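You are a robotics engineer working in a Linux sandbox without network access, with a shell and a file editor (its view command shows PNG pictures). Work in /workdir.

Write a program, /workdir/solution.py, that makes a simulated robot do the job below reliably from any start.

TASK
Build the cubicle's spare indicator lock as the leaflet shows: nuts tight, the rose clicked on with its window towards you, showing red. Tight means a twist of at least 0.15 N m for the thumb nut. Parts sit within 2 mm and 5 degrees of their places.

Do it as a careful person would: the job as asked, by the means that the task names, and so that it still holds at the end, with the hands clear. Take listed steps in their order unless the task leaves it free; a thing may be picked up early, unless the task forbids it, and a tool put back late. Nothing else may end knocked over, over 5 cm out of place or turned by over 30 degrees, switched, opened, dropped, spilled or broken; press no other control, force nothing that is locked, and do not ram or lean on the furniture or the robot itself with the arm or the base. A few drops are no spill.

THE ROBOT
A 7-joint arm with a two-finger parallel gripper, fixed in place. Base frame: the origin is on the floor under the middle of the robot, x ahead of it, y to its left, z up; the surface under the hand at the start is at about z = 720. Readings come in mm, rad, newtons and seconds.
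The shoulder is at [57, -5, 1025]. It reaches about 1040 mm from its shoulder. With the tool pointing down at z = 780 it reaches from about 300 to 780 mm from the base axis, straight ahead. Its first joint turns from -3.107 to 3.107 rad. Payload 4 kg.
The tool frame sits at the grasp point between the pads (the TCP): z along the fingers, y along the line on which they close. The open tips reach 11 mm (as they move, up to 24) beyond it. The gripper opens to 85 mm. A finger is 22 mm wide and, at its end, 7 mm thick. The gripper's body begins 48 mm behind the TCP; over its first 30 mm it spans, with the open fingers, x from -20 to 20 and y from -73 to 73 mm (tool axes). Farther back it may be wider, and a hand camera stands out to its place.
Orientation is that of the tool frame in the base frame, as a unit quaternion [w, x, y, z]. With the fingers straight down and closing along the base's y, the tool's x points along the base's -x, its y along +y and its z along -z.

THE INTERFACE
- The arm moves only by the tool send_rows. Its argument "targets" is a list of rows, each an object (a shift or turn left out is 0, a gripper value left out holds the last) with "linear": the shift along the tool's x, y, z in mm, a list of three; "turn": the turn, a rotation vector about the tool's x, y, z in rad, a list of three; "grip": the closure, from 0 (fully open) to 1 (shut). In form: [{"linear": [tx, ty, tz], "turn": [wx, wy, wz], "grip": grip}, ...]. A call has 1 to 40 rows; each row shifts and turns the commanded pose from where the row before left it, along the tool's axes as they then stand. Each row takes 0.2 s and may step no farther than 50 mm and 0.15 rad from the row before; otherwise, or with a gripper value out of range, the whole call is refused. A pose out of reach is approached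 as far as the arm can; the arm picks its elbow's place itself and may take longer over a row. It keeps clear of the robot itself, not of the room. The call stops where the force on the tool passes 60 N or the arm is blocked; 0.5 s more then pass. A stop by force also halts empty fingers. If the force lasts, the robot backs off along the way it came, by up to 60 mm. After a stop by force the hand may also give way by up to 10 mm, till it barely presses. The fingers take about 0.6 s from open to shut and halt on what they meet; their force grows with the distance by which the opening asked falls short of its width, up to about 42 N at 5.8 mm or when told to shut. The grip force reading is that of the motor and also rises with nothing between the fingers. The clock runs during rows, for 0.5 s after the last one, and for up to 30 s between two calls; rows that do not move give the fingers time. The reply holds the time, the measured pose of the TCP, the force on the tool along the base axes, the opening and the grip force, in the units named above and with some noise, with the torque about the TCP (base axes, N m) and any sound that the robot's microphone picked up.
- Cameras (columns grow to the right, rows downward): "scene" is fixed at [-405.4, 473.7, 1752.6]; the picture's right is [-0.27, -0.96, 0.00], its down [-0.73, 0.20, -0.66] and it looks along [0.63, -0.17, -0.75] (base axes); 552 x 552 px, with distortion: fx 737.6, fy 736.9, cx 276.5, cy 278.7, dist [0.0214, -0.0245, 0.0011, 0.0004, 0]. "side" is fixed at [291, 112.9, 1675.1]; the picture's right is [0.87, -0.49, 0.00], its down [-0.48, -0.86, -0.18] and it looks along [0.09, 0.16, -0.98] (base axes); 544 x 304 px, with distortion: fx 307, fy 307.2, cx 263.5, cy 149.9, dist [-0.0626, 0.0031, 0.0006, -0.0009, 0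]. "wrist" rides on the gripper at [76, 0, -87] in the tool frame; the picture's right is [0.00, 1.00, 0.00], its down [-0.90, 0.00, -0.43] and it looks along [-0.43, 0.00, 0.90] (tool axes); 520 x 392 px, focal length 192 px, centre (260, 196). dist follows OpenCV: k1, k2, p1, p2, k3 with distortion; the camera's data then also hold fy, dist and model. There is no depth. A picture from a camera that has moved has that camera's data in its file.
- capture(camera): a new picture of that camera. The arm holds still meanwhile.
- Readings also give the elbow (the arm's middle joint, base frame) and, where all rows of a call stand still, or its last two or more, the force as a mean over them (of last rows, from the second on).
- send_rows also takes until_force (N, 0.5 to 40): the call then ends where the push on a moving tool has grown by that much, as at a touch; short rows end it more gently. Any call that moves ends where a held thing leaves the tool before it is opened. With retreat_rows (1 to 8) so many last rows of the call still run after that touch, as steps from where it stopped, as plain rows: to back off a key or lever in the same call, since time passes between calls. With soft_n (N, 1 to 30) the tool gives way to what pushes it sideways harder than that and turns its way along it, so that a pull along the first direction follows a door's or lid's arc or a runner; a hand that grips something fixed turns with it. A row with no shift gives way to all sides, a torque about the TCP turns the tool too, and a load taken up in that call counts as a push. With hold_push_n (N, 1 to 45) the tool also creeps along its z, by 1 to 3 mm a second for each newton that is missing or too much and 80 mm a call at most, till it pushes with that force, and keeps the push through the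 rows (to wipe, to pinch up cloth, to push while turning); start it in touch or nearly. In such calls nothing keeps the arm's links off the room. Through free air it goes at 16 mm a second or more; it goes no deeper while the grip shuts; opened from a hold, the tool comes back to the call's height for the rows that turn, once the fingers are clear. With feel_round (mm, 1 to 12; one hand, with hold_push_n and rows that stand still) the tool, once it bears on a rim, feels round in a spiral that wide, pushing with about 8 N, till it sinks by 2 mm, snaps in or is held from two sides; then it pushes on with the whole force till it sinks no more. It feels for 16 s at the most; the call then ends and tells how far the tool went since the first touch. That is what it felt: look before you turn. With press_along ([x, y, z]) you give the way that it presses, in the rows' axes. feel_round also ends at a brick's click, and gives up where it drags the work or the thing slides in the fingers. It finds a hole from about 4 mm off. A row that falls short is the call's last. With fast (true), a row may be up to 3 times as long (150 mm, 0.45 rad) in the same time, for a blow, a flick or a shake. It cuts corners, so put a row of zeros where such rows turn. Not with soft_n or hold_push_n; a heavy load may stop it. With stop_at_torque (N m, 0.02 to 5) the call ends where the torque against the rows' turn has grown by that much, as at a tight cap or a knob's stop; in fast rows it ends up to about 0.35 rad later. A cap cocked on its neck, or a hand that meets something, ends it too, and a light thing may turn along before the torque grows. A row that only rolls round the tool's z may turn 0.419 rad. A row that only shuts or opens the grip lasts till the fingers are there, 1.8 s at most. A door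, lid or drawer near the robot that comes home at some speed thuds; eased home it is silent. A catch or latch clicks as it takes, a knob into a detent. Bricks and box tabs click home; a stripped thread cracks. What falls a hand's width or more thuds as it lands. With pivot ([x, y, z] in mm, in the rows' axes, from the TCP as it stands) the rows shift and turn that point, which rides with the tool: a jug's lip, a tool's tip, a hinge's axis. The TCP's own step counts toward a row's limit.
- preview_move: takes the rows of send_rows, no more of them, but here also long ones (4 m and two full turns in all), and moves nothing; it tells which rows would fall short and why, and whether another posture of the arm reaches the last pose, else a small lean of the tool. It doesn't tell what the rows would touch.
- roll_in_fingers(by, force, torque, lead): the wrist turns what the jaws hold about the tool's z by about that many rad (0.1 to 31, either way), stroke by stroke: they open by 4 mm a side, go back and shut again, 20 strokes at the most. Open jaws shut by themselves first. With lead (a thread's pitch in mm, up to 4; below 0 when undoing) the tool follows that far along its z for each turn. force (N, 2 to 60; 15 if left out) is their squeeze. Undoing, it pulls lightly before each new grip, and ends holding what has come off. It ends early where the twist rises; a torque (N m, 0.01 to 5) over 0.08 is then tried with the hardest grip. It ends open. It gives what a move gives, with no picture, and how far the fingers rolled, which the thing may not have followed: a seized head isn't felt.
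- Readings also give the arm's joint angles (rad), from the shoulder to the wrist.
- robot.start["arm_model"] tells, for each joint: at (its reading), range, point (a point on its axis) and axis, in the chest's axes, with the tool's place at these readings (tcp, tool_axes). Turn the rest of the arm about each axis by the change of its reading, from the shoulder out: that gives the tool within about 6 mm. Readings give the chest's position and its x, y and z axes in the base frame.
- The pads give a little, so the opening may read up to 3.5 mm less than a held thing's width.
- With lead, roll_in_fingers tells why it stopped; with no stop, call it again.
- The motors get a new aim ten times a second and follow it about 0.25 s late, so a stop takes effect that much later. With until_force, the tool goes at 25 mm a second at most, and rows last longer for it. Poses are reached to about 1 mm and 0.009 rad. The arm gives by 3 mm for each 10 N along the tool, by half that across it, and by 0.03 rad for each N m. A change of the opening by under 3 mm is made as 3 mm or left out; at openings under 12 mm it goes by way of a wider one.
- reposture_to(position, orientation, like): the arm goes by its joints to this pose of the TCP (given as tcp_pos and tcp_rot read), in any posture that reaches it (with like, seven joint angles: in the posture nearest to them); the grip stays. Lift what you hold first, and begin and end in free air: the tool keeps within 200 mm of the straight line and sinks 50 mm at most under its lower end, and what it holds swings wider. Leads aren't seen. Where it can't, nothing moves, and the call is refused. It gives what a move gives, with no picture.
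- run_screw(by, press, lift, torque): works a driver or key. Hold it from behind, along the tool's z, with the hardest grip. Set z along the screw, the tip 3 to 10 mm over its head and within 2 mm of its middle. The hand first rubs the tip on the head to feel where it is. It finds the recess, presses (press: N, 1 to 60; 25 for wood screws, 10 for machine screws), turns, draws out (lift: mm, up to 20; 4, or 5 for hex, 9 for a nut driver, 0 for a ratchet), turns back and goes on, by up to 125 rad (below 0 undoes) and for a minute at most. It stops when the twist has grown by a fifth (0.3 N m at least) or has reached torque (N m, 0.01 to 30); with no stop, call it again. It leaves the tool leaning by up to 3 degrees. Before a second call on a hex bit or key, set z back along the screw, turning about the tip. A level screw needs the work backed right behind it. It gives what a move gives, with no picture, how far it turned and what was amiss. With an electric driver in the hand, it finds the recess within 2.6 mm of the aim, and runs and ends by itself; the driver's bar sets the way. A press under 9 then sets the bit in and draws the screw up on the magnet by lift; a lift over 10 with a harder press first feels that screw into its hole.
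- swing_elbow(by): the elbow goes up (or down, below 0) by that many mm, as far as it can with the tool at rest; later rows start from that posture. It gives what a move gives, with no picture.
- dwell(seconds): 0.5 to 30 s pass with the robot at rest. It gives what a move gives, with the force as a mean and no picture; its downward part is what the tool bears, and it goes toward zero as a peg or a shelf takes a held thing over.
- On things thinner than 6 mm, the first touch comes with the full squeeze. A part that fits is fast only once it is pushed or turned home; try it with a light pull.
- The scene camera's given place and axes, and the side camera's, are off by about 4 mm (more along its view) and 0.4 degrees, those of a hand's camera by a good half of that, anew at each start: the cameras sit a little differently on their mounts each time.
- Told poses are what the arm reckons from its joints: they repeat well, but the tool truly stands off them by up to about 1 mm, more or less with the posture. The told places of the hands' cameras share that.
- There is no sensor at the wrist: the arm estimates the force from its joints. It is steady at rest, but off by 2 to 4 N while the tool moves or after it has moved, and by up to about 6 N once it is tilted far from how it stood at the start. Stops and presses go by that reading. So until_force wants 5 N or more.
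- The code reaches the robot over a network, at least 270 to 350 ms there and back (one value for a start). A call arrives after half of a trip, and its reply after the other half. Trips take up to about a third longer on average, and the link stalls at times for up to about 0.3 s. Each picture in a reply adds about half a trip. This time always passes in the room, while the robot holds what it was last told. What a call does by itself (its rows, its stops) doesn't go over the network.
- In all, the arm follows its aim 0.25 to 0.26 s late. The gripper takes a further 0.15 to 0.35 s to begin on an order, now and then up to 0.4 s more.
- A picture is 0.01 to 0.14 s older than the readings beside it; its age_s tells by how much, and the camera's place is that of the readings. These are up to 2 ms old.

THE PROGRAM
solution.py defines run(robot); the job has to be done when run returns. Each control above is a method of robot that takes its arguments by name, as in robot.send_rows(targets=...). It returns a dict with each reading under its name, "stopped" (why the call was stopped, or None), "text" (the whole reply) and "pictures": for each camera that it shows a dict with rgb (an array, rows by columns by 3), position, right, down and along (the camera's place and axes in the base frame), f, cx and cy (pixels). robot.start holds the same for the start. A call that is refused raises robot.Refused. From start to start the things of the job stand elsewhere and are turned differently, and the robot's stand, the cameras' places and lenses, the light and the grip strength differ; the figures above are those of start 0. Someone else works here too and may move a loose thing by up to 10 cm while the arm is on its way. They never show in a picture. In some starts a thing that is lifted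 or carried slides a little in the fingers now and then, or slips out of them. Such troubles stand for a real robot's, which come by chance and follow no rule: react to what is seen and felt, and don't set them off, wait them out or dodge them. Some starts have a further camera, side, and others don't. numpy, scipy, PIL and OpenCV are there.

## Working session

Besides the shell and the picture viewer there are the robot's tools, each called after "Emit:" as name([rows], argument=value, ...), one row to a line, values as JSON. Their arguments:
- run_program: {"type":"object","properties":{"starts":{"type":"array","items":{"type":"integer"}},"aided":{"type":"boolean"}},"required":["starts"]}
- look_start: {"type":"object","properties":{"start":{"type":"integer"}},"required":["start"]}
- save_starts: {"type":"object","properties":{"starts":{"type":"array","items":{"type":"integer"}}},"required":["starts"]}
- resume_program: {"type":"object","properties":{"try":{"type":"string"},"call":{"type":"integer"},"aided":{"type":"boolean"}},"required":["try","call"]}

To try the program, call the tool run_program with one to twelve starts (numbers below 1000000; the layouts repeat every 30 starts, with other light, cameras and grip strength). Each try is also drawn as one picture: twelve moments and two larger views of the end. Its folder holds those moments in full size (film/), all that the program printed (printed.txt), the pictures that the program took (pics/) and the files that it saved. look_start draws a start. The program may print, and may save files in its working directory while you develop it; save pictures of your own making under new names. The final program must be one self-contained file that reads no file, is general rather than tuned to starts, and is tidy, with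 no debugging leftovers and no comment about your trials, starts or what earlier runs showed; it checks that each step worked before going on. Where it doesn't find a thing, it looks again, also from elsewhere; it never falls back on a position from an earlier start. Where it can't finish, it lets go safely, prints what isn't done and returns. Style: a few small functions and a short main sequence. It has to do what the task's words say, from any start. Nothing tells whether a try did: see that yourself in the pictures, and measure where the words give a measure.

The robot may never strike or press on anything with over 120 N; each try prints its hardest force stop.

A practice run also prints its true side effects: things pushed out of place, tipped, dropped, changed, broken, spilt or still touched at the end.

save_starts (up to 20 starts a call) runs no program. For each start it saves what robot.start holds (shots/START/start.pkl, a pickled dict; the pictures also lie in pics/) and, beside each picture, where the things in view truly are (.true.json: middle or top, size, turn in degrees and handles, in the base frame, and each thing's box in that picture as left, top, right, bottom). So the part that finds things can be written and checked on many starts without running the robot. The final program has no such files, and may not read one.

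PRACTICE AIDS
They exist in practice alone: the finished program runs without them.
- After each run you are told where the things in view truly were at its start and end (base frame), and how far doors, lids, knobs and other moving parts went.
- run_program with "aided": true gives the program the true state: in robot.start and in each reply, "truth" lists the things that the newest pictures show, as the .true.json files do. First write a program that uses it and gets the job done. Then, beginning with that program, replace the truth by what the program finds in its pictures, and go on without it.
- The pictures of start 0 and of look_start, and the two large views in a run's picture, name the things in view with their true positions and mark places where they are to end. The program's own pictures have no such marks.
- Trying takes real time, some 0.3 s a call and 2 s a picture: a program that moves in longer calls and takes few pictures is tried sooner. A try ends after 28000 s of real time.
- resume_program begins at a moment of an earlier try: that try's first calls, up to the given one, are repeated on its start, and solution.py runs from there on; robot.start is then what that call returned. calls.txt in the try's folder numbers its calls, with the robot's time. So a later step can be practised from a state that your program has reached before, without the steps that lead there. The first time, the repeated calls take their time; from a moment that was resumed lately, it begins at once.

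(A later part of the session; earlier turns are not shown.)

```bash
cd /workdir && cat src/d_vision.py src/e_search.py
```

```text
# ---------------------------------------------------------------- fitting shapes to pictures

REACHES = 3, 3, 2, 2, 2, 1.5, 1.5, 1, 1  # in pixels: how far each round of a fit looks for edges


def hues(rgb):
    """For each pixel, as logarithms: red over green, blue over green, and green."""
    r, g, b = np.log(cv2.GaussianBlur(rgb.astype(np.float32), (0, 0), 0.8) + 8).transpose(2, 0, 1)
    return np.dstack([r - g, b - g, g])


def colours(hue):
    """How surely each pixel is GREY, BRASS, RED, BLUE and GREEN."""
    def above(value, limit):
        return (0.5 + (value - limit) / 0.14).clip(0, 1)
    r, b = hue[..., 0], hue[..., 1]
    red, blue = above(r, 0.45) * above(b, -0.3), above(b, 0.45)
    brass, green = above(-b, 0.36) * above(r, -0.15), above(-r, 0.22) * (1 - blue)
    return np.array([1 - np.max([brass, red, blue, green], axis=0), brass, red, blue, green])


class View:
    """A picture, with the poses of its camera and of the tool."""

    def __init__(self, picture, mount=TOLD_MOUNT, gap=85.0):
        axes = Rotation.from_matrix(np.c_[picture["right"], picture["down"], picture["along"]]).as_matrix()
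        self.tool = pose(picture["position"], axes) @ inv(TOLD_MOUNT)
        self.camera, self.fingers = self.tool @ mount, finger_shape(gap)
        self.rgb, self.f, self.maps = picture["rgb"], picture["f"], {}
        self.centre = np.array([picture["cx"], picture["cy"]]) - 0.5
        light = (self.rgb.astype(np.float32) + 4) ** 1.8
        sharp, gain = cv2.GaussianBlur(light, (0, 0), 0.6), cv2.GaussianBlur(light, (0, 0), 4) ** -0.72 / 115
        self.slopes = cv2.Scharr(sharp, -1, 1, 0) * gain, cv2.Scharr(sharp, -1, 0, 1) * gain

    @cached_property
    def colours(self):
        return colours(hues(self.rgb))

    def layers(self, coarse):
        """Maps of the colours, then of the edges in eight directions, shrunk by that factor."""
        if coarse not in self.maps:
            (gx, gy), angles, brush = self.slopes, np.arange(8) * np.pi / 8, np.ones((2 * coarse + 1,) * 2)
            total = (gx ** 2 + gy ** 2).sum(-1) + 1e-6
            edges = [((gx * np.cos(a) + gy * np.sin(a)) ** 2).sum(-1) ** 2 / total / (total + 0.25) for a in angles]
            edges = [cv2.GaussianBlur(cv2.dilate(e, brush), (0, 0), 0.8 * coarse) for e in edges]
            self.maps[coarse] = np.array([255 * layer[::coarse, ::coarse] for layer in (*self.colours, *edges)], np.uint8)
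        return self.maps[coarse]

    @cached_property
    def busy(self):
        """Where edges run in crossing directions, as round a part and not along a table's edge."""
        gx, gy = self.slopes
        xx, xy, yy = (gx * gx).sum(-1), (gx * gy).sum(-1), (gy * gy).sum(-1)
        xx, xy, yy = (cv2.GaussianBlur(a * (xx + yy) / ((xx + yy) ** 2 + 0.3), (0, 0), 6) for a in (xx, xy, yy))
        return (14 * (xx + yy - np.hypot(xx - yy, 2 * xy)) - 0.5).clip(0, 1)

    def pixels(self, local):
        return self.centre + self.f * local[..., :2] / local[..., 2:].clip(1)

    def project(self, points):
        return self.pixels(apply(inv(self.camera), points))

    def shows(self, points, others=()):
        """Whether each point lies in the picture, behind neither the fingers nor other things."""
        uv = self.project(points)
        seen = (uv > 4).all(-1) & (uv < np.array(self.rgb.shape[1::-1]) - 5).all(-1)
        for shape, at in [(self.fingers, self.tool), *others]:
            seen &= ~shape.hides(apply(inv(at), points), apply(inv(at), self.camera[:3, 3]))
        return seen

    def outline(self, shape, poses, others=(), every=1):
        """For each pose: edge points (camera frame), their pixels and normals, and which show."""
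        local = inv(self.camera) @ poses
        eyes = inv(local)[:, :3, 3]
        points, tangents = shape.outline(eyes, every)
        seen = ~shape.hides(points, eyes[:, None]) & self.shows(apply(poses, points), others)
        near = apply(local, points)
        uv = self.pixels(near)
        along = self.pixels(apply(local, points + 0.1 * tangents)) - uv
        return near, uv, along[..., ::-1] * (1, -1) / (norm(along, axis=-1, keepdims=True) + 1e-9), seen

    def nearest_edges(self, uv, normals, reach):
        """How far along its normal the likeliest edge lies from each pixel, and how clear it is."""
        steps = np.arange(-np.ceil(2.5 * reach), np.ceil(2.5 * reach) + 0.1, 0.25)
        nx, ny = normals.T.astype(np.float32)[..., None]
        lines = [(uv[:, :1] + side * ny + steps * nx, uv[:, 1:] - side * nx + steps * ny) for side in (-0.7, 0.7)]
        gx, gy = (sum(cv2.remap(slope, *np.float32(line), cv2.INTER_CUBIC) for line in lines) / 2 for slope in self.slopes)
        across = ((gx * nx[..., None] + gy * ny[..., None]) ** 2).sum(-1)
        total, slope = (gx ** 2 + gy ** 2).sum(-1) + 1e-6, np.sqrt(across)
        before, here, after = slope[:, :-2], slope[:, 1:-1], slope[:, 2:]
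        clear = ((here >= before) & (here > after)) * ((across / total) ** 2 * across / (across + 0.12))[:, 1:-1]
        best = np.arange(len(uv)), (clear * np.exp(-0.5 * (steps[1:-1] / reach) ** 2)).argmax(1)
        fine = (before - after)[best] / np.minimum((before - 2 * here + after)[best], -1e-6)
        return steps[1:-1][best[1]] + 0.125 * fine.clip(-1, 1), clear[best]

    def match(self, shape, at, reach, others=()):
        """Edge offsets, their weights, and how twists of the shape and the camera change them."""
        near, uv, normals, seen = (a[0] for a in self.outline(shape, at[None], others))
        if not seen.any():
            return np.zeros(0), np.zeros(0), np.zeros((0, 12))
        near, uv, normals = near[seen], uv[seen], normals[seen]
        offsets, clear = self.nearest_edges(uv, normals, reach)
        pull = np.c_[normals, -(normals * near[:, :2]).sum(1) / near[:, 2]] * self.f / near[:, 2:]
        own = inv(at) @ self.camera
        own_pull = pull @ own[:3, :3].T
        rates = np.c_[own_pull, np.cross(apply(own, near), own_pull), -pull, -np.cross(near, pull)]
        return offsets, clear / (1 + (offsets / (0.6 * reach)) ** 2) ** 2, rates


def matches(views, shape, at, reach, others=()):
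    return [np.concatenate(a) for a in zip(*(view.match(shape, at, reach, others) for view in views))]


def agreement(views, shape, at, others=()):
    """From 0 to 1: how far the pictures bear out the shape's edges, whichever way these run."""
    _, weights, rates = matches(views, shape, at, 1.5, others)
    rates = rates[:, :3]
    shares = np.linalg.solve(rates.T @ rates + np.eye(3), rates.T @ (weights[:, None] * rates))
    return np.sqrt(max(0, np.linalg.eigvals(shares).real.min()) * weights.sum() / (len(weights) + 5))


def fit(views, shape, guess, spread, reaches=REACHES, others=(), frame=np.eye(4)):
    """The pose that lays the shape's edges on the pictures'.

    spread: how far it may be from the guess, along and about the axes of frame (given in the shape's)."""
    at, stiffness = guess, 1 / np.array(spread, float) ** 2
    carry = np.array([twist_of(frame @ twist(1e-4 * e) @ inv(frame)) for e in np.eye(6)]).T / 1e-4
    for reach in reaches:
        offsets, weights, rates = matches(views, shape, at, reach, others)
        rates = rates[:, :6] @ carry
        pulls = rates.T @ (weights * offsets) - stiffness * twist_of(inv(guess @ frame) @ at @ frame)
        step = np.linalg.solve(rates.T @ (weights[:, None] * rates) + np.diag(stiffness), pulls)
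        at = at @ frame @ twist(step) @ inv(frame)
    return at


def best_fit(views, shape, guesses, spread, others=()):
    """Of the fits from each of the guesses, the one that agrees best, and how well."""
    fits = [fit(views, shape, guess, spread, others=others) for guess in guesses]
    return max(((at, agreement(views, shape, at, others)) for at in fits), key=second)


def fit_mount(views, shape, at):
    """The camera's pose on the tool, from views all round a level thing and from the open pads."""
    stiffness = 1 / np.array([50, 50, 50, 0.005, 0.005, 1, 3, 3, 4, 0.005, 0.005, 0.005]) ** 2
    mount, total, pad_views = TOLD_MOUNT, np.zeros(12), [copy.copy(view) for view in views]
    for reach, pads in [(reach, 0) for reach in (8, 8, 6, 6, 4, 4, 3, 2, 1.5, 1)] + [(reach, 1) for reach in (2, 2, 1.5, 1, 1, 1)]:
        for view, pad_view in zip(views, pad_views):
            view.camera, pad_view.camera, pad_view.fingers = view.tool @ mount, mount, Shape()
        offsets, weights, rates = matches(pad_views, PADS, np.eye(4), reach)
        of_pads = offsets, pads * weights, rates * np.repeat([0, 1], 6)
        offsets, weights, rates = (np.concatenate(a) for a in zip(of_pads, matches(views, shape, at, reach)))
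        weights = weights / reach ** 2
        step = np.linalg.solve(rates.T @ (weights[:, None] * rates) + np.diag(stiffness),
                               rates.T @ (weights * offsets) - stiffness * total)
        at, mount, total = at @ twist(step[:6]), mount @ twist(step[6:]), total + step
    return at, mount
# ---------------------------------------------------------------- searching pictures for shapes

def even_turns(count):
    """Orientations spread evenly over all there are."""
    s = np.arange(count) + 0.5
    a, b, r = 2 * np.pi * s / np.sqrt(2), 2 * np.pi * s / 1.533751168755204, s / count
    halves = np.sqrt(r) * [np.sin(a), np.cos(a)], np.sqrt(1 - r) * [np.sin(b), np.cos(b)]
    return Rotation.from_quat(np.vstack(halves).T).as_matrix()


@cache
def resting_turns(shape):
    """Some thousands of orientations in which the shape may lie: none that holds its middle high."""
    def low(turns):
        heights = ((shape.middle - shape.points[::6]) @ turns[:, 2].T).max(0)
        return turns[(heights < heights.min() + max(14, shape.radius / 3.3)) & ((turns[:, 2, 2] > 0) | (shape is not COVER))]
    faces = spin(np.pi / 2 * np.array([(1, 0, 0), (2, 0, 0), (3, 0, 0), (0, 1, 0), (0, 3, 0)]))
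    return low(np.vstack([even_turns(3500 * 3500 // len(low(even_turns(3500)))), *(UPRIGHT @ face for face in faces)]))


UPRIGHT = spin(np.outer(round_about(90), (0, 0, 1)))
LEVEL, LOOSE = [5, 5, 2, 0.01, 0.01, 0.2], [5, 5, 5, 0.3, 0.3, 0.3]


def sums(view, layer, uv, seen, steps, coarse=1):
    """For each pose and each step across the picture: the sum of the layers under the pose's points."""
    layers, uv, steps = view.layers(coarse), (uv / coarse).round(), (steps / coarse).round().astype(np.int32)
    _, height, width = layers.shape
    cells = (layer * height + uv[..., 1]) * width + uv[..., 0]
    cells, columns = np.unique(cells[seen].astype(np.int32), return_inverse=True)
    counts = csr_matrix((np.ones(len(columns), np.float32), (np.nonzero(seen)[0], columns)), (len(uv), len(cells)))
    return np.hstack([counts @ layers.take(cells[:, None] + some @ (1, width), mode="clip")
                      for some in np.array_split(steps, len(steps) // 50 + 1)]) / 255


def colour_sums(view, shape, poses, others, steps):
    spots = apply(poses, shape.spots[:, :3])
    on_top = shape.distance(shape.spots[:, :3] + 4 * poses[:, None, 2, :3]) > 0  # steel sides mirror the green board
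    seen = view.shows(spots, others) & (on_top | (shape.spots[:, 3] != GREY))
    return sums(view, shape.spots[:, 3], view.project(spots), seen, steps), seen.sum(1, keepdims=True)


def brass_overlap(view, shape, at, others):
    """The area common to the shape and the brass around it in the picture, and the area of either."""
    across, eye = np.linspace(-1, 1, 41) * (shape.radius + 8), view.camera[:3, 3]
    patch = apply(at, shape.middle) + grid(across, across, [0]) @ view.camera[:3, :3].T
    patch = patch[view.shows(patch, others)]
    inside = shape.hides(apply(inv(at), 2 * patch - eye), apply(inv(at), eye))
    x, y = view.project(patch).round().astype(int).T
    return np.minimum(view.colours[BRASS, y, x], inside).sum(), np.maximum(view.colours[BRASS, y, x], inside).sum()


def likeness(views, shape, at, others=()):
    """How well the pictures bear out the shape's edges and colours at this pose, from 0 to 1."""
    edges = agreement(views, shape, at, others)
    if BRASS in shape.spots[:, 3]:
        common, either = np.sum([brass_overlap(view, shape, at, others) for view in views], axis=0)
        return np.sqrt(edges) * common / (either + 1)
    hits, count = np.sum([colour_sums(view, shape, at[None], others, np.zeros((1, 2))) for view in views], axis=0)
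    return edges * hits.sum() / max(1, count.sum())


def rough_poses(views, shape, place, turns, others, keep, coarse):
    """The likeliest of these orientations, each with the shape's middle moved to the best spot near place."""
    poses = np.tile(np.eye(4), (len(turns), 1, 1))
    poses[:, :3, :3], poses[:, :3, 3] = turns, place - turns @ shape.middle
    count = np.ceil((3 + shape.radius // 8) / coarse)
    reach = 2 * coarse * np.arange(-count, count + 1)
    moves, totals = grid(reach, reach, (-9, -4.5, 0, 4.5)), [0, 1, 0, 1]
    for view in views:
        steps = view.project(place + moves) - view.project(place)
        _, uv, normals, seen = view.outline(shape, poses, others, every=len(shape.points) // 70 + 1)
        layer = EDGES + np.round(np.arctan2(normals[..., 1], normals[..., 0]) * 8 / np.pi) % 8
        edges = sums(view, layer, uv, seen, steps, coarse), seen.sum(1, keepdims=True)
        totals = [a + b for a, b in zip(totals, edges + colour_sums(view, shape, poses, others, steps))]
    score, found = totals[0] / totals[1] * totals[2] / totals[3], []
    for i in np.argsort(-score.max(1)):
        if all(np.trace(at[:3, :3].T @ turns[i]) < 2.8 for at in found):
            found.append(shift(*moves[score[i].argmax()]) @ poses[i])
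            if len(found) == keep:
                break
    return found


def twins(shape, at):
    """The poses half a turn from this one, in which the shape may look much the same."""
    flips = [turn(z=np.pi)] + [turn(x=np.pi), turn(y=np.pi)] * (shape is not COVER)
    return [at @ pose(centre) @ flip @ pose(-centre) for flip in flips for centre in (shape.middle, shape.centroid)]


def squared(shape, at):
    """The nearest pose in which the shape lies on one of its faces."""
    k, middle = abs(at[2, :3]).argmax(), apply(at, shape.middle)
    return pose(middle, spin(np.cross(at[:3, k] * np.sign(at[2, k]), (0, 0, 1)))) @ pose(-middle) @ at


def polish(views, shape, guess, others, spread=LOOSE, reaches=(2, 2, 1.5, 1.5, 1, 1, 1)):
    """The pose fitted from a close guess, and its likeness."""
    at = fit(views, shape, guess, spread, reaches, others, pose(shape.middle))
    return at, likeness(views, shape, at, others)


def search(views, shape, place, upright, others, solids):
    """The best pose with the shape's middle near place and the shape resting on any solids given, and its likeness."""
    views = sorted((view for view in views if view.shows(place[None]).all()),
                   key=lambda view: norm(view.camera[:3, 3] - place))[:4]
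    if not views:
        return None, 0
    turns, spread, keep = (UPRIGHT, LEVEL, 3) if upright else (resting_turns(shape), LOOSE, 14)
    coarse = 1 if upright or shape.radius < 24 else 2

    def judged(guess, *reaches):
        at, score = polish(views, shape, guess, others, spread, *reaches)
        points = apply(at, shape.points)
        rests = not solids or clearance(points, solids).min() < 4.5 and clearance(points, solids[:1]).min() > -4.5
        return at, rests * score * (0.85 if tilt(at) > 2.2 and shape is not NUT else 1)

    rough = rough_poses(views, shape, place, turns, others, keep, coarse)
    best, _ = max((judged(at, (4, 4)[:2 * coarse - 2] + (3, 2, 1.5, 1, 1)) for at in rough), key=second)
    return max(map(judged, [best, *twins(shape, best)[:2 if upright else 6]]), key=second)


def best_find(views, shape, places, ways, others, solids, enough=0.45):
    """The likeliest pose of the shape at one of the places, and its likeness. ways: upright or not, or both."""
    def better(best, place, upright):
        if best[1] >= enough:
            return best
        at, score = search(views, shape, place, upright, others, solids)
        return max(best, (at, score * (1 if upright else 0.9), place), key=second)

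    best = None, 0, None
    for place, upright in product(places, ways):
        best = better(best, place, upright)
    for _ in range(2):  # a find off the middle of a search may be only the fringe of the part
        if best[1] > 0.15 and norm(apply(best[0], shape.middle) - best[2]) > 3:
            best = better(best, apply(best[0], shape.middle), ways[-1])
    return best[:2]


def likely_places(views, board, shape, others):
    """The spots on and around the board that show most of the shape's colours, best first."""
    us, vs = np.arange(-402, 403, 3), np.arange(-162, 130, 3)
    cells, own = grid(us, vs, [2]), np.unique(shape.spots[:, 3]).astype(int)
    points, beside = apply(board, cells), (abs(cells[:, :2]) > (286, 131)).any(1)
    total, count = np.zeros(len(cells)), np.full(len(cells), 0.3)
    for view in views:
        x, y = view.project(points).round().astype(int).T
        seen = view.shows(points) & (y < view.centre[1] + 8)
        count[seen] += 1
        seen[seen] = view.shows(points[seen], others)
        x, y = x[seen], y[seen]
        total[seen] += view.colours[own[:, None], y, x].max(0) * np.where(beside[seen] & (GREY in own), view.busy[y, x], 1)
    total[clearance(points + (0, 0, 3), others) < 7] = 0
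    share = cv2.GaussianBlur((total / count).reshape(len(us), -1), (0, 0), shape.radius / 8, borderType=cv2.BORDER_CONSTANT).ravel()
    while share.max() > 0.05:
        best = points[share.argmax()]
        share[norm(points - best, axis=1) < 0.7 * shape.radius + 9] = 0
        yield best + (0, 0, shape.middle[2] - 2)


def board_in(picture, height):
    """The pose of the green board's top, with y away from the robot, or None unless all of it shows."""
    span = np.arange(-1200, 1201, 3)
    ray = grid(span, span, [height]).reshape(len(span), -1, 3) - picture["position"]
    uv = ray @ np.c_[picture["right"], picture["down"]] / (ray @ picture["along"]).clip(1)[..., None]
    bend = 1 + picture.get("dist", [0])[0] * (uv ** 2).sum(-1, keepdims=True).clip(max=2)
    uv = uv * bend * picture["f"] + (picture["cx"] - 0.5, picture["cy"] - 0.5)
    green = colours(hues(cv2.remap(picture["rgb"], uv.astype(np.float32), None, cv2.INTER_LINEAR)))[-1] > 0.5
    green = cv2.morphologyEx(green.astype(np.uint8), cv2.MORPH_OPEN, np.ones((5, 5)))
    for contour in cv2.findContours(green.T.copy(), cv2.RETR_EXTERNAL, cv2.CHAIN_APPROX_SIMPLE)[0]:
        middle, size, degrees = cv2.minAreaRect(contour)
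        if (abs(np.sort(size) * 3 / (267, 577) - 1) < 0.08).all():
            at = shift(*(np.array(middle) * 3 - 1200), height) @ turn(z=np.radians(degrees + 90 * (size[0] < size[1])))
            return at if at[:2, 1] @ at[:2, 3] > 0 else at @ turn(z=np.pi)
    return None
```

```bash
cd /workdir && cat src/f_arm.py src/g_bench.py
```

```text
# ---------------------------------------------------------------- the arm

class Arm:
    """Moves the tool to poses in the base frame and takes pictures with the hand camera."""

    def __init__(self, robot):
        self.robot, self.reading = robot, robot.start
        self.mount, self.offset, self.snaps = TOLD_MOUNT, np.zeros(3), 0
        self.aim = self.tool
        model = robot.start["arm_model"]
        first, shoulder, _, elbow, _, wrist, _ = np.array(model["point"])
        self.shoulder = np.add(robot.start["chest position"], (*first[:2], shoulder[2]))
        self.upper, self.fore, self.hand = norm(elbow - shoulder), norm(wrist - elbow), norm(model["tcp"] - wrist)
        self.span = self.upper + self.fore - 7

    @property
    def tool(self):
        w, x, y, z = self.reading["tcp_rot"]
        return pose(self.reading["tcp_pos"] + self.offset, Rotation.from_quat([x, y, z, w]).as_matrix())

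    @property
    def gap(self):
        return self.reading["finger_gap"]

    def bearing(self, at):
        return np.arctan2(at[..., 1, 3] - self.shoulder[1], at[..., 0, 3] - self.shoulder[0])

    def wrist(self, at):
        """From the shoulder to the wrist, with the tool at this pose."""
        return at[..., :3, 3] - self.hand * at[..., :3, 2] - self.shoulder

    def bend(self, poses):
        """The angle between the forearm and the tool at each pose, with the elbow up."""
        wrist = self.wrist(poses)
        far, out = norm(wrist, axis=-1), norm(wrist[..., :2], axis=-1)
        corner = np.arccos(((far ** 2 + self.fore ** 2 - self.upper ** 2) / (2 * far * self.fore)).clip(-1, 1))
        pitch = np.arctan2(wrist[..., 2], out) - corner
        outward = (poses[..., :2, 2] * wrist[..., :2]).sum(-1) / out
        return np.arccos((np.cos(pitch) * outward + np.sin(pitch) * poses[..., 2, 2]).clip(-1, 1))

    def strain(self, poses):
        """How awkward each pose of the tool is for the arm; infinite where it can't be taken."""
        lean, wrist = np.pi - tilt(poses), self.wrist(poses)
        beyond = (norm(wrist, axis=-1) - self.span).clip(0) / self.hand
        cramped = (330 - norm(wrist[..., :2], axis=-1)).clip(0) / 100
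        rolled = (abs(wrap(heading(poses) - self.bearing(poses))) - 2.3).clip(0)
        cost = 0.3 * lean + 0.6 * lean ** 2 + 12 * beyond + 2 * cramped ** 2 + 0.8 * rolled ** 2
        return np.where((lean < 0.95) & (beyond < 0.08) & (cramped < 0.75) & (self.bend(poses) < 1.9), cost, np.inf)

    def reaching(self, target, pivot):
        """The least tilt about pivot that brings the target within reach."""
        bearing = self.bearing(target)
        for angle in np.arange(0, 0.9, 0.005):
            lean = pose(pivot) @ turn(angle * np.sin(bearing), -angle * np.cos(bearing)) @ pose(-pivot)
            if norm(self.wrist(lean @ target)) < self.span:
                break
        return lean

    def lean_and_roll(self, at):
        """The tool's lean from straight down, and its roll from facing away from the robot."""
        axis = np.cross((0, 0, -1.0), at[:3, 2])
        lean = axis / (norm(axis) + 1e-12) * np.arctan2(norm(axis), -at[2, 2])
        return lean, wrap(heading(spin(-lean) @ at[:3, :3]) - self.bearing(at))

    def path(self, start, end, step):
        """Poses along a straight line, rolling the way that keeps the wrist off its stops."""
        (lean0, roll0), (lean1, roll1) = self.lean_and_roll(start), self.lean_and_roll(end)
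        roll, joint = wrap(roll1 - roll0), self.reading["joint angles"][6]
        if abs(roll) > 0.3:
            roll = wrap(joint + roll) - joint
        sweep, way = roll + wrap(self.bearing(end) - self.bearing(start)), (end - start)[:3, 3]
        count = int(max(norm(way) / step, (abs(sweep) + norm(lean1 - lean0)) / 0.145)) + 1
        return np.array([pose(start[:3, 3] + t * way, spin(lean0 + t * (lean1 - lean0)))
                         @ turn(z=roll0 + self.bearing(start) + t * sweep) @ DOWN for t in np.arange(count + 1) / count])

    def call(self, control, **arguments):
        """Returns why the call was stopped, or None."""
        try:
            self.reading = getattr(self.robot, control)(**arguments)
        except self.robot.Refused as refusal:
            raise Trouble(f"{control} was refused: {refusal}") from refusal
        self.snaps += any("heard" in line and "snap" in line for line in self.reading["text"].splitlines())
        return self.reading["stopped"]

    def move(self, *targets, step=45, **options):
        """Goes through the targets. Returns why that ended early, or None."""
        rows, stopped = [], None
        for start, end in zip((self.aim, *targets), targets):
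            poses = self.path(start, end, step)
            rows += [{"linear": m[:3, 3].tolist(), "turn": spin_of(m).tolist()} for m in inv(poses[:-1]) @ poses[1:]]
        while rows and not stopped:
            rows, stopped = rows[40:], self.call("send_rows", targets=rows[:40], **options)
            if not stopped and "out of reach" in self.reading["text"]:
                stopped = "out of reach"
        self.aim = self.tool if stopped else targets[-1]
        return stopped

    def go(self, *targets, step=45):
        """A move that nothing should stop."""
        stopped = self.move(*targets, step=step)
        if stopped:
            raise Trouble(f"the move ended early: {stopped}")
        if np.greater(apart(self.aim, self.tool), (2.5, 0.025)).any():
            dbg("    resync", f6(inv(self.aim) @ self.tool))  #DBG
            self.aim = self.tool

    def settle(self, target, within=0.35):
        """Goes to the target and comes at it again until the joints' friction leaves it close."""
        away = pose(-3 * target[:3, 2] - 2 * self.wrist(target) / self.span) @ target
        self.go(target, step=15)
        for turns in range(8):
            error = (target - self.tool)[:3, 3]
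            dbg("    settle", error.round(2))  #DBG
            if norm(error * (1, 1, 0.4)) < within + 0.04 * turns:
                break
            self.aim = pose(-error * max(0.4, 0.85 / (1 + turns))) @ self.aim
            self.go(away, away, away, target)

    def press(self, push, way=np.zeros(3), **options):
        """Presses straight down while going the given way, and eases off again. Returns the force from the side."""
        count = int(np.clip(norm(way) / 4, 8, 40))
        rows = [{"linear": (way @ self.tool[:3, :3] / count).tolist()}] * count
        stopped = self.call("send_rows", targets=rows, hold_push_n=push, press_along=(-self.tool[2, :3]).tolist(), **options)
        dbg("    pressed", push, options, self.reading["force"], stopped, [l for l in self.reading["text"].split("\n") if "went" in l])  #DBG
        *sideways, upward = self.reading["force"]
        self.aim = shift(z=-0.62 * max(0, upward - 2) * (not stopped)) @ self.tool
        self.move(self.tool, step=3)
        dbg("    eased", self.reading["force"], f6(inv(self.aim) @ self.tool))  #DBG
        return norm(sideways)

    def open_to(self, gap):
        self.call("send_rows", targets=[{"grip": float(np.clip(1 - gap / 85, 0, 1))}])

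    def look(self):
        picture = self.robot.capture(camera="wrist")["pictures"]["wrist"]
        view = View(picture, self.mount, self.gap)
        drift = 0.4 * (view.tool - self.tool)[:3, 3]
        self.offset, self.aim = self.offset + drift, pose(drift) @ self.aim
        return view

    def viewpoint(self, place, yaw, height, back):
        """A pose of the tool so high over place and so far back from it, with the camera on the side of yaw."""
        target = pose(place) @ turn(z=yaw) @ shift(-back, 0, height) @ DOWN
        return self.reaching(shift(z=10) @ target, place) @ target

    def twisted(self):
        joints = self.reading["joint angles"]
        return abs(joints[2]) > 1.3 or abs(joints[4]) > 1.4 or joints[5] < 0

    def untwist(self, target):
        """Goes to the target by the joints, ending with the elbow up and the wrist bent down."""
        x, y, z, w = Rotation.from_matrix(target[:3, :3]).as_quat()
        like = [self.bearing(target), 0.6, 0, 1.4, 0, 1.1, self.lean_and_roll(target)[1]]
        stopped = self.call("reposture_to", position=(target[:3, 3] - self.offset).tolist(),
                            orientation=[w, x, y, z], like=np.array(like).tolist())
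        self.aim = self.tool
        if stopped:
            raise Trouble(f"the change of posture ended early: {stopped}")
# ---------------------------------------------------------------- knowing where things are

class Bench:
    """Where the board, the case and the parts are, and what the hand holds."""

    def __init__(self, arm):
        self.arm, self.parts = arm, lock_parts()
        self.board, self.case, self.case_lost = None, None, False
        self.load = self.grasp = None  # the part held, and the tool's pose on it

    def things(self, but=None):
        known = [(CASE, self.case)] + [(part.shape, part.at) for part in self.parts if part is not but]
        return [(shape, at) for shape, at in known if at is not None]

    def solids(self, but=None):
        return [(BOARD, self.board), (LEAFLET, self.board @ LEAFLET_PLACE), *self.things(but)]

    def seat(self, part):
        return self.case @ shift(*part.seat)

    def over_case(self, part):
        return (abs(apply(inv(self.case) @ part.at, part.shape.middle)[:2]) < (88, 46)).all()

    def home(self):
        return self.arm.viewpoint(apply(self.board, (0, -25, 0)), heading(self.board) + np.pi / 2, 273, 4)

    def travel(self, target, descend=True):
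        """Goes up, across and down to the target, keeping the hand and its load clear."""
        arm, points = self.arm, hand_points(round(self.arm.gap))
        if self.load:
            points = np.vstack([points, apply(inv(self.grasp), self.load.shape.points[::5])])
        for height in self.board[2, 3] + np.arange(32, 300, 8):
            ends = [shift(z=max(0, height - apply(at, points)[:, 2].min())) @ at for at in (arm.aim, target)]
            up, over, down = (arm.reaching(at, at[:3, 3]) @ at for at in (*ends, target))
            if clearance(apply(arm.path(up, over, 12), points).reshape(-1, 3), self.solids()).min() > 10:
                break
        arm.go(up, up, over, *[over, down] * descend, step=25 if self.load else 45)

    def go_home(self):
        """Takes the hand high over the board, with the arm in a plain posture."""
        with suppress(Trouble):
            self.travel(self.home())
        if self.arm.twisted() or apart(self.arm.tool, self.home())[0] > 10:
            self.arm.untwist(self.home())

    def view(self, place, yaw, height, back):
        self.travel(self.arm.viewpoint(place, yaw, height, back), descend=False)
        return self.arm.look()

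    def views_round(self, place, count):
        """Close pictures of place while the tool makes half a turn over it."""
        arm = self.arm
        first = wrap(heading(arm.tool) - arm.bearing(pose(place))).clip(-2.8, 2.8)
        first = first if abs(first) > 0.4 else 0.4
        yaws = arm.bearing(pose(place)) + first - np.sign(first) * np.linspace(0, np.pi, count)
        return [self.view(place, yaw, 52, 0) for yaw in yaws]

    def move_case(self, at):
        for part in self.parts:
            if part.fitted:
                part.at = levelled(at) @ inv(self.case) @ part.at
        self.case = levelled(at)

    def track_case(self, views, hiding=()):
        """Brings the case's pose up to date, by the cover once that is on."""
        cover = self.parts[3]
        shape, known = (COVER, self.seat(cover)) if cover.fitted else (CASE, self.case)
        others = [thing for thing in (*self.things(), *hiding) if thing[0] is not shape]
        guesses = [known @ shift(*way) for way in grid((0, -3, 3), (0, -3, 3))]
        at, score = best_fit(views, shape, guesses, [5, 5, 0.5 if len(views) > 1 else 0.02, 0.001, 0.001, 0.1], others)
        dbg("  case", len(views), f6(inv(known) @ at), round(score, 2), round(agreement(views, shape, known, others), 2))  #DBG
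        self.case_lost = score < (0.22 if len(views) > 1 else 0.12)
        if self.case_lost:
            raise Trouble("the case is not where it was")
        if len(views) > 1 or score > agreement(views, shape, known, others) + 0.18:
            self.move_case(shift(z=self.case[2, 3] - at[2, 3]) @ at if self.parts[0].fitted else at)


def find_board(bench):
    """Finds the board with the room's cameras, and then from above it."""
    arm, pictures = bench.arm, bench.arm.robot.start["pictures"]
    for sideways in 0, 250, -250, 0:
        found = [at for at in (board_in(picture, BOARD_HEIGHT) for picture in pictures.values()) if at is not None]
        if found:
            break
        arm.go(shift(450, sideways, BOARD_HEIGHT + 330) @ DOWN)
        pictures = {name: arm.robot.capture(camera=name)["pictures"][name] for name in pictures}
    else:
        raise Trouble("the work board is not to be seen")
    bench.board = found[0]
    bench.go_home()
    closer = board_in(arm.robot.capture(camera="wrist")["pictures"]["wrist"], BOARD_HEIGHT)
    if closer is not None:
        bench.board = closer


def overview(bench):
    """Pictures of all of the board and the table around it, from two sides."""
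    spots = [(u, 0) for u in (-280, -120, 40, 200)] + [(u, np.pi) for u in (280, 120, -40, -200)]
    return [bench.view(apply(bench.board, (u, -20, 0)), heading(bench.board) + yaw, 103, 38) for u, yaw in spots]


def find_case(bench, views):
    """Finds the case in the pictures of the board and then from close by."""
    places = islice(likely_places(views, bench.board, CASE, ()), 3)
    at, score = best_find(views, CASE, places, [True], (), ())
    dbg("rough case", at is not None and f6(inv(bench.board) @ at), round(score, 2))  #DBG
    if score < 0.1:
        raise Trouble("the case is not to be seen")
    reversed_under_cover = bench.parts[3].fitted and at[:, 0] @ bench.case[:, 0] < 0
    bench.move_case(at @ turn(z=np.pi * reversed_under_cover))


def track_board(bench, views):
    board = shift(z=bench.case[2, 3] - bench.board[2, 3]) @ bench.board
    guesses = [board @ shift(*way) for way in grid((-4, 4), (-7, -2.5, 2.5, 7))]
    bench.board, score = best_fit(views, BOARD, guesses, [9, 9, 0.01, 1e-4, 1e-4, 0.05])
    dbg("board", f6(bench.board), f6(inv(board) @ bench.board), round(score, 2), "case", f6(inv(bench.board) @ bench.case))  #DBG


def calibrate(bench):
    """Measures how the hand camera sits, on the flat cover, and then finds everything."""
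    arm, cover, views = bench.arm, bench.parts[3], overview(bench)
    find_case(bench, views)
    places = (place + (0, 0, 6) for place in islice(likely_places(views, bench.board, cover.shape, bench.things()), 2))
    at, score = best_find(views, cover.shape, places, [True], bench.things(), ())
    if score < 0.13:
        raise Trouble("the cover is not to be seen")
    close, over = [], shift(*at[:3, 3] + (0, 0, 55)) @ turn(z=arm.bearing(at) + np.pi / 2)
    for yaw, lean in (np.pi, 0), (-2.2, 0), (-1.1, 0), (0, 0), (0, 0.45):
        bench.travel(over @ turn(y=lean) @ turn(z=yaw) @ DOWN @ shift(x=-30))
        close.append(arm.look())
    at, mount = fit_mount(close, cover.shape, levelled(at))
    dbg("mount", f6(inv(TOLD_MOUNT) @ mount), "cover", f6(at), round(score, 2), np.round([agreement([v], cover.shape, at) for v in close], 2))  #DBG
    if min(agreement([view], cover.shape, at) for view in close) < 0.35:
        raise Trouble("the pictures of the cover do not agree")
    arm.mount, cover.at = mount, at
    for view in views:
        view.camera = view.tool @ mount
    find_case(bench, views)
    bench.track_case(bench.views_round(apply(bench.case, CASE.middle), 2))
    track_board(bench, views)
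    identify(bench, views)


def identify(bench, views):
    """Finds the loose parts in the pictures: first where they were, then standing, then lying anyhow."""
    loose = [bench.parts[i] for i in (3, 6, 4, 5, 1, 7, 2, 0) if not bench.parts[i].fitted]
    for part in loose:
        if part.at is not None:
            at = fit(views, part.shape, part.at, [2, 2, 1, 0.02, 0.02, 0.05], others=bench.things(part))
            part.at = at if likeness(views, part.shape, at, bench.things(part)) > part.certain else None
    for ways in [True], [True, False]:
        for part in loose:
            if part.at is None:
                places = likely_places(views, bench.board, part.shape, bench.things())
                places = islice((place for place in places if all(norm(place - decoy) > 25 for decoy in part.decoys)), 7)
                at, score = best_find(views, part.shape, places, ways, bench.things(), bench.solids(), part.certain + 0.06)
                dbg("  find", part.name, len(ways), round(score, 2), at is not None and f6(inv(bench.board) @ at))  #DBG
                part.at, part.tracked = at if score > part.certain - 0.1 * (False in ways) else None, False


def places_on_case(bench, views, part, near):
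    """Spots on the case at which the part's middle may be, going by its colours; the nearest first."""
    step = 20 + 20 * (part.shape.radius > 35)
    places = apply(bench.case, grid(np.arange(-80, 81, step), np.arange(-40, 41, step), (24, 40)))
    room = clearance(places, bench.solids(part))
    for place in sorted(places[(room > -4) & (room < 19)], key=lambda place: norm((place - near)[:2])):
        around, own = place + grid(*[(-8, -4, 0, 4, 8)] * 2, (-6, 0)), np.unique(part.shape.spots[:, 3]).astype(int)
        pixels = [view.project(around[view.shows(around)]).round().astype(int).T for view in views]
        if all(view.colours[own[:, None], y, x].max(initial=not len(x)) > 0.5 for view, (x, y) in zip(views, pixels)):
            yield place


def survey(bench, part):
    """Looks over everything again; for the wanted part on the case as well."""
    dropped = bench.arm.tool[:3, 3]
    bench.arm.open_to(85)
    views = overview(bench)
    try:
        bench.track_case(views)
    except Trouble:
        find_case(bench, views)
    close = bench.views_round(apply(bench.case, CASE.middle), 3)
    bench.track_case(close)
    track_board(bench, views)
    identify(bench, views)
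    if part.at is None or likeness(views, part.shape, part.at, bench.things(part)) < part.certain - 0.05:
        taken = [apply(at, shape.middle) for shape, at in bench.things(part) if shape is part.shape]
        places = [place for place in places_on_case(bench, close, part, dropped)
                  if all(norm((place - other)[:2]) > 16 for other in taken)]
        dbg("  places", len(places))  #DBG
        at, score = best_find(close, part.shape, places, [True, False], bench.things(part), bench.solids(part), 0.42)
        dbg("  on case", round(score, 2), at is not None and f6(inv(bench.case) @ at))  #DBG
        part.at = at if score > 0.3 else part.at
    if part.at is None:
        part.decoys = ()
        raise Trouble(f"the {part.name} is not to be seen")


def seated(bench, part, at):
    """Whether the part, at this pose, lies in its seat; a nut, anywhere along its stud."""
    offset = twist_of(inv(bench.seat(part)) @ at)
    if part.shape is NUT:
        return norm(offset[:2]) < 2.5 and offset[2] < 2.5 and tilt(at) < 0.15
    play = 4 if part.shape is COVER else 1.8  # the cover comes down only on its studs, and then hides the case
    skew = 0.1 if part.shape is HUB else 0.06  # the disc will turn the hub straight
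    return norm(offset[:2]) < play and abs(offset[2]) < 1.9 and norm(offset[3:5]) < 0.08 and abs(offset[5]) < skew


def right_way_round(views, part, at, others):
    """The pose, or the twin of it that the pictures bear out better. A nut's ends look alike: it keeps its way up."""
    if part.shape is NUT:
        kept = at[:, 2] @ part.at[:, 2] * part.tracked
        return at @ NUT_FLIP if (kept if abs(kept) > 0.7 else at[2, 2]) < 0 else at
    rivals = [polish(views, part.shape, guess, others) for guess in (*twins(part.shape, at), squared(part.shape, at))]
    dbg("  twins", round(likeness(views, part.shape, at, others), 2), [round(r[1], 2) for r in rivals])  #DBG
    return max((at, 1.03 * likeness(views, part.shape, at, others)), *rivals, key=second)[0]


def examine(bench, part):
    """Finds the part's pose from close by, or forgets where it is if it isn't there. Returns the pictures."""
    place, shape = apply(part.at, part.shape.middle), part.shape
    views, guesses = bench.views_round(place, 3), [part.at]
    if bench.over_case(part):
        bench.track_case(views)
        ways = [shift(z=z) for z in (-6, -3, 0, 3, 6)] + [turn(z=yaw) for yaw in (-0.12, 0.12)]
        others, spread = bench.things(part), [2, 2, 2, 0.05, 0.05, 0.1]
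        at, score = best_fit(views, shape, [bench.seat(part) @ way for way in ways], spread, others)
        dbg("  sits", part.name, f6(inv(bench.seat(part)) @ at), round(score, 2), round(likeness(views, shape, at, others), 2))  #DBG
        guesses.append(at)
        if likeness(views, shape, at, others) > 0.36 and seated(bench, part, right_way_round(views, part, at, others)):
            part.at, part.tracked = at, True
            return views
    others = bench.things(part)
    scene = [place], [True, False], others, bench.solids(part)
    at, score = max(best_find(views, shape, *scene, enough=0.53), *(polish(views, shape, at, others) for at in guesses), key=second)
    rival = {NUT: HUB, HUB: NUT}.get(shape)
    dbg("  examine", part.name, round(score, 2), at is not None and f6(inv(bench.board) @ at))  #DBG
    if score < 0.28 or rival and score < 0.45 and best_find(views, rival, *scene)[1] > score + 0.06:
        part.at, part.tracked, part.decoys = None, False, (*part.decoys, place)
        raise Trouble(f"the {part.name} is not where it was")
    at = right_way_round(views, part, at, others)
    level = fit(views, shape, levelled(at), [3, 3, 3, 0.001, 0.001, 0.1], (1.5, 1, 1), others)
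    part.at, part.tracked, part.decoys = level if tilt(at) < 0.06 else at, True, ()
    return views
```

```bash
cd /workdir && cat src/h_plan.py
```

```text
# ---------------------------------------------------------------- choosing how to grip and where to put

@dataclass
class Plan:
    grasp: np.ndarray  # the tool's pose in the part's frame
    width: float
    room: float  # between the fingers and the nearest thing
    goal: np.ndarray
    seats: bool  # whether the goal is the part's seat, or only a better place to take it from


def free_spots(bench, part, near):
    """A few empty places on the board, handy for the arm and near the given one."""
    spots = apply(bench.board, grid(np.arange(-240, 241, 20), np.arange(-95, 66, 20), [0]))
    cost = abs(norm((spots - bench.arm.shoulder)[:, :2], axis=1) - 540) + 0.3 * norm(spots - near, axis=1)
    patch, chosen = grid(*[np.linspace(-1, 1, 15) * (part.shape.radius + 22)] * 2, [3]), []
    for spot in spots[np.argsort(cost)]:
        if all(norm(spot - other) > 70 for other in chosen) and clearance(spot + patch, bench.solids(part)).min() > 2.5:
            chosen.append(spot)
    return chosen[:3]


def laid_at(spot, shape, axes):
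    """The pose, turned like axes, in which the shape's middle is over the spot and its lowest point on it."""
    return pose(spot - (*(axes @ shape.middle)[:2], (shape.points @ axes[2]).min()), axes)


def destinations(bench, part):
    """Sets of goals, each with a penalty: the seat, or a free spot with the part more or less righted."""
    spots, lean, shape = free_spots(bench, part, part.at[:3, 3]), tilt(part.at), part.shape
    if lean < (0.6 if shape is COVER else 0.12):
        yield [bench.seat(part) @ turn(z=yaw) for yaw in round_about(12 if shape is NUT else 1)], 0
    axis = np.cross(part.at[:3, 2], (0, 0, 1)) / (np.sin(lean) + 1e-9)
    ways = [(spin(axis * (lean - left)) @ part.at[:3, :3], penalty)
            for left, penalty in ((0, 2.5), (part.leeway, 3), (lean, 7)) if 0 <= lean - left < 1.9]
    if lean > 1.9:  # too far over to be righted at once: it goes on its side first, heavy end down
        sides = spin((0, np.pi / 2, 0)) @ spin(np.outer(round_about(4), (0, 0, 1)))
        ways += [(axes, 4) for axes in sides if axes[2] @ (shape.centroid - shape.middle) < 0.5]
    for axes, penalty in ways if spots and shape is not COVER else ():
        goals = [laid_at(spot, shape, yaw @ axes) for spot in spots for yaw in spin(np.outer(round_about(12), (0, 0, 1)))]
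        yield [goal for goal in goals if abs(axes[2, 2]) > 0.6 or goal[:2, 2] @ goal[:2, 3] < 0], penalty


def choose_plan(bench, part):
    """The handiest grip and goal with which the hand stays clear of everything, or None."""
    strains = bench.arm.strain(part.at @ part.grasps[0])
    grasps, widths, costs, strains = (a[np.isfinite(strains)] for a in (*part.grasps, strains))
    costs, solids, options = costs + strains, bench.solids(part), []
    for miss in part.misses:
        costs += 0.5 * (norm((part.at @ grasps - miss)[:, :3, :3], axis=(1, 2)) < 0.3)
    for goals, penalty in destinations(bench, part):
        strains = np.array([bench.arm.strain(goal @ grasps) for goal in goals])
        totals = costs + strains.min(0) + (penalty or np.where(tilt(grasps) > np.pi - 0.45, 0, np.inf))
        options += [(totals[i], i, goals[strains[:, i].argmin()], not penalty) for i in np.flatnonzero(np.isfinite(totals))]
    best, least = None, np.inf
    for cost, i, goal, seats in sorted(options, key=lambda option: option[0]):
        if cost >= least:
            break
        points = apply(grasps[i], hand_points(widths[i] + 0.8, widths[i] + 4.5))
        if part.shape.distance(points).min() > 0:
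            ends = np.array([part.at, shift(z=seats * (part.slack - 0.5)) @ goal])
            room = clearance(apply(ends, points).reshape(-1, 3), solids).min()
            grazes = part.shape.distance(apply(grasps[i] @ shift(z=2), hand_points(widths[i] + 4.5, widths[i] + 10))).min() < 0.5
            cost += 0.25 * max(0, 3 - room) + 1.5 * grazes
            if room > 0.5 and cost < least:
                best, least = Plan(grasps[i], widths[i], room, goal, seats), cost
    best and dbg(f"  plan {part.name} cost {least:.2f} seats {best.seats} room {best.room:.1f} w {best.width} grasp", best.grasp[:3, 3].round(1), f"lean {180 - np.degrees(tilt(best.grasp)):.0f}", "tool lean/roll", [np.degrees(np.r_[norm(l), r]).round().tolist() for l, r in (bench.arm.lean_and_roll(m @ best.grasp) for m in (part.at, best.goal))])  #DBG
    return best
```

```bash
cd /workdir && cat src/i_steps.py
```

```text
# ---------------------------------------------------------------- the steps

def pick(bench, part, plan):
    arm, others = bench.arm, bench.things(part)
    arm.open_to(plan.width + min(10, 4.5 + plan.room))
    bench.travel(part.at @ plan.grasp @ shift(z=-30))
    views = [arm.look()]
    at = fit(views, part.shape, part.at, [3, 3, 0.05, 0.003, 0.003, 0.05], others=others, frame=plan.grasp)
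    dbg("  pregrasp", f6(inv(part.at @ plan.grasp) @ at @ plan.grasp), round(likeness(views, part.shape, at, others), 2))  #DBG
    if likeness(views, part.shape, at, others) < 0.22 or apart(at @ plan.grasp, part.at @ plan.grasp)[0] > 2:
        raise Trouble(f"the {part.name} is no longer where it was")
    planned = part.at @ plan.grasp
    target = arm.reaching(planned, apply(planned, (0, 0, 18))) @ planned
    part.misses += (planned,)
    arm.settle(target @ shift(z=-16), 0.7)
    if arm.move(target, step=4, until_force=8) or (inv(target) @ arm.tool)[2, 3] < -2:
        raise Trouble(f"the fingers met something beside the {part.name}")
    arm.open_to(0)
    dbg("  gripped", arm.gap, arm.reading["finger_force"], f6(inv(planned) @ arm.tool))  #DBG
    if not -3.5 < arm.gap - plan.width < 2:
        raise Trouble(f"the fingers did not close on the {part.name} as planned")
    if not (plan.seats and bench.over_case(part)):
        part.refuge = part.at if plan.seats else plan.goal
    along_pads = twist_of(inv(planned) @ arm.tool) * (1, 0, 1, 0, 1, 0)
    bench.load, bench.grasp = part, plan.grasp @ twist(along_pads)
    part.at, part.fast, part.misses = None, False, part.misses[:-1]
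    arm.go(shift(z=20) @ arm.aim, step=8)


def measure_load(bench, view):
    """Measures how the part sits in the fingers. Returns whether it is still where it was gripped."""
    shape, guess = bench.load.shape, view.tool @ inv(bench.grasp)
    firm = fit([view], shape, guess, [1.5, 0.3, 0.05, 0.005, 0.005, 0.05], frame=bench.grasp)
    slips = [guess @ bench.grasp @ twist(way) @ inv(bench.grasp)
             for way in np.vstack([np.eye(6), -np.eye(6)])[[0, 2, 5, 6, 8, 11]] * (3, 0, 3, 0, 0, 0.15)]
    fits = [fit([view], shape, slip, [3, 0.3, 3, 0.005, 0.08, 0.15], frame=bench.grasp) for slip in slips]
    slid = max(fits, key=lambda at: agreement([view], shape, at))
    scores = [agreement([view], shape, at) for at in (firm, slid)]
    dbg("  held", bench.arm.gap, *[f"{f6(inv(view.tool) @ at @ bench.grasp)} {s:.2f}" for at, s in zip((firm, slid), scores)], true_held(bench, view))  #DBG
    held = apart(firm, guess)[0] < 1.3 and scores[0] > max(0.14, 0.7 * scores[1])
    bench.grasp = inv(blend(guess, firm) if held else slid) @ view.tool
    return held


def lower(bench, goal, depth):
    """Takes the load straight down to the goal, or until it bears on something."""
    arm, target = bench.arm, goal @ bench.grasp
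    target = arm.reaching(shift(z=depth) @ target, goal[:3, 3]) @ target
    arm.settle(shift(z=depth + 2) @ target)
    stopped = arm.move(shift(z=-3) @ target, step=1, until_force=7)
    dbg("  lowered", f6(inv(goal) @ arm.tool @ inv(bench.grasp)), arm.reading["force"], bool(stopped))  #DBG


def release(bench):
    """Opens the fingers as far as there is room, and draws them back."""
    arm, part = bench.arm, bench.load
    arm.go(arm.tool)
    part.at, bench.load = arm.tool @ inv(bench.grasp), None
    room = clearance(apply(arm.tool, hand_points(round(arm.gap) + 5) + (0, 0, -4)), bench.solids(part)).min()
    arm.open_to(arm.gap + 5 + np.clip(2 * room - 2, 0, 5))
    arm.move(arm.aim @ shift(z=-10), step=3)
    arm.go(arm.aim @ shift(z=-15), step=8)


def set_down(bench, goal):
    bench.travel(shift(z=18) @ goal @ bench.grasp)
    lower(bench, shift(z=-4) @ goal, 12)
    release(bench)


def drag_cover(bench, cover):
    """Drags the cover by its ring back onto its rest, or else over the board's end: it can't be pinched off a flat top."""
    arm, ring = bench.arm, apply(cover.at, (-14, 0, 2))
    x, y, _ = apply(inv(bench.board), ring)
    lane = [(x, -22), (-170, -22)] * bool(x > -170) + [(-279, max(y, 0))]
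    stops = apply(bench.board, [(*stop, 0) for stop in ([(x, -75)] if y < -30 and abs(x + 14) < 50 else lane)])
    target = pose(ring) @ turn(z=arm.bearing(cover.at)) @ DOWN @ shift(z=-tip_depth(0))
    target = arm.reaching(shift(z=15) @ target, ring) @ target
    arm.open_to(0)
    bench.travel(shift(z=15) @ target)
    arm.move(shift(z=-6) @ target, step=1, until_force=6)
    arm.press(10)
    for stop in stops:
        way = (stop - apply(cover.at, (-14, 0, 2))) * (1, 1, 0)
        for _ in range(count := int(norm(way) / 25) + 1):
            cover.at = pose(way / count) @ cover.at
            if arm.press(10, way / count) > 12:
                raise Trouble("the cover has caught on something")
    arm.go(shift(z=30) @ arm.aim, step=8)


def click_on(arm, part):
    """Presses the part home. Returns whether it was heard to click."""
    snaps = arm.snaps
    for options in {}, {"feel_round": 3}:
        if not part.fast:
            arm.press(30, **options)
            part.fast = arm.snaps > snaps
    return part.fast


def centre_hub(bench):
    """Turns the held disc to and fro, which leaves the hub in the middle of the play on its stem."""
    seat = shift(z=1.5) @ bench.seat(bench.load)
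    here = shift(*(bench.arm.tool @ inv(bench.grasp))[:2, 3] - seat[:2, 3]) @ seat
    for yaw in 0.11, -0.045, 0:
        target = here @ turn(z=yaw) @ bench.grasp
        bench.arm.go(bench.arm.reaching(target, here[:3, 3]) @ target)


def insert(bench, part, turned):
    """Takes the part into its seat, turned from it as given, and lets go of it there."""
    arm = bench.arm

    def height():
        dbg("    at", f6(inv(bench.seat(part) @ turned) @ arm.tool @ inv(bench.grasp)))  #DBG
        return (inv(bench.seat(part)) @ arm.tool @ inv(bench.grasp))[2, 3]
    for reach, skew in (1.5, 0), (2, 0.1), (3, -0.1):
        hover = shift(z=part.depth + 12) @ bench.seat(part) @ turned @ bench.grasp
        arm.go(hover, step=8) if skew else bench.travel(hover)
        view = arm.look()
        if not measure_load(bench, view):
            raise Trouble(f"the {part.name} has slid in the fingers")
        bench.track_case([view], [(part.shape, view.tool @ inv(bench.grasp))])
        lower(bench, bench.seat(part) @ turned @ turn(z=skew * (part.shape is DISC)), part.depth)
        if height() > part.slack:
            arm.press(8, feel_round=reach)
        if height() < part.slack and (part.shape is not ROSE or click_on(arm, part)):
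            if part.shape is DISC:
                centre_hub(bench)
            return release(bench)
    raise Trouble(f"the {part.name} does not go in")


def tighten(bench, part):
    """Rolls the nut down its stud until the twist rises; first back a little if it jammed before."""
    arm, place = bench.arm, apply(bench.seat(part), (0, 0, tip_depth(20) - 1))
    astride = pose(place) @ turn(z=arm.bearing(pose(place)) + 1.2) @ DOWN
    astride = arm.reaching(astride, place - (0, 0, 16)) @ astride

    def roll(by, **options):
        """Returns whether the nut stopped turning: the twist rose, or the hardest grip slipped."""
        arm.go(shift(z=18) @ astride)
        arm.settle(astride, 0.6)
        stopped = arm.call("roll_in_fingers", by=by, lead=float(np.sign(by)), **options)
        dbg("  rolled", arm.reading.get("fingers rolled"), stopped, arm.reading["time"], arm.reading["joint angles"])  #DBG
        rolled, arm.aim = arm.reading["fingers rolled"], arm.tool
        if stopped and "twist" not in stopped:
            raise Trouble(f"turning the {part.name} ended early: {stopped}")
        arm.go(shift(z=18) @ arm.aim, step=8)
        return bool(stopped) or rolled < 0.8 * by

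    arm.open_to(31)
    bench.travel(shift(z=18) @ astride)
    if part.fast:
        part.fast = False
        roll(-3, force=30, torque=0.4)
    part.fast = any(roll(15, force=20, torque=NUT_TORQUE) for _ in range(4))


def let_go(bench):
    """Puts down what the hand still holds, and takes the hand clear."""
    arm = bench.arm
    for _ in range(2):
        with suppress(Trouble):
            if bench.load and arm.gap > 5:
                set_down(bench, bench.load.refuge)
    with suppress(Trouble):
        bench.load = None
        arm.open_to(arm.gap + 5)
        arm.move(shift(z=25) @ arm.aim, step=8)
        if arm.twisted() and bench.board is not None:
            bench.go_home()


def handle(bench, part):
    """Takes the part to its seat, or to where it is easier to grip."""
    plan = choose_plan(bench, part)
    if plan:
        pick(bench, part, plan)
        insert(bench, part, inv(bench.seat(part)) @ plan.goal) if plan.seats else set_down(bench, plan.goal)
    elif part.shape is COVER and not bench.over_case(part):
        drag_cover(bench, part)
    else:
        raise Trouble(f"there is no way to grip the {part.name}")


def fit_part(bench, part):
    """Looks at the part and brings it a step nearer to being fitted. Returns whether it was."""
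    if part.at is None or bench.case_lost:
        survey(bench, part)
    bench.arm.open_to(85)
    views = examine(bench, part)
    low = (inv(bench.seat(part)) @ part.at)[2, 3] < -4.5
    if not seated(bench, part, part.at) or part.shape is ROSE and not part.fast:
        handle(bench, part)
    elif part.shape is NUT and not (part.fast and low):
        tighten(bench, part)
        if low and not part.fast:  # it slid down the stud and takes no hold, so it is upside down
            part.at = part.at @ NUT_FLIP
    else:
        part.fitted = True
        bench.track_case(views)
    return part.fitted


def find_things(bench):
    find_board(bench)
    calibrate(bench)
    return True


def persist(tries, step, bench, *arguments):
    """Repeats a step until it is done. Returns whether it is."""
    for _ in range(tries):
        dbg("==", [a.name for a in arguments], "t", bench.arm.reading["time"], "call", bench.arm.robot.n)  #DBG
        try:
            if step(bench, *arguments):
                return True
        except Trouble as trouble:
            print(f"Trouble: {trouble}.")
            let_go(bench)
    return False


def run(robot):
    bench = Bench(Arm(robot))
    if persist(4, find_things, bench):
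        all(persist(16, fit_part, bench, part) for part in bench.parts)
        with suppress(Trouble):
            bench.go_home()
    missing = [part.name for part in bench.parts if not part.fitted]
    print(f"Not fitted: {', '.join(missing)}." if missing else "The lock is assembled.")
```

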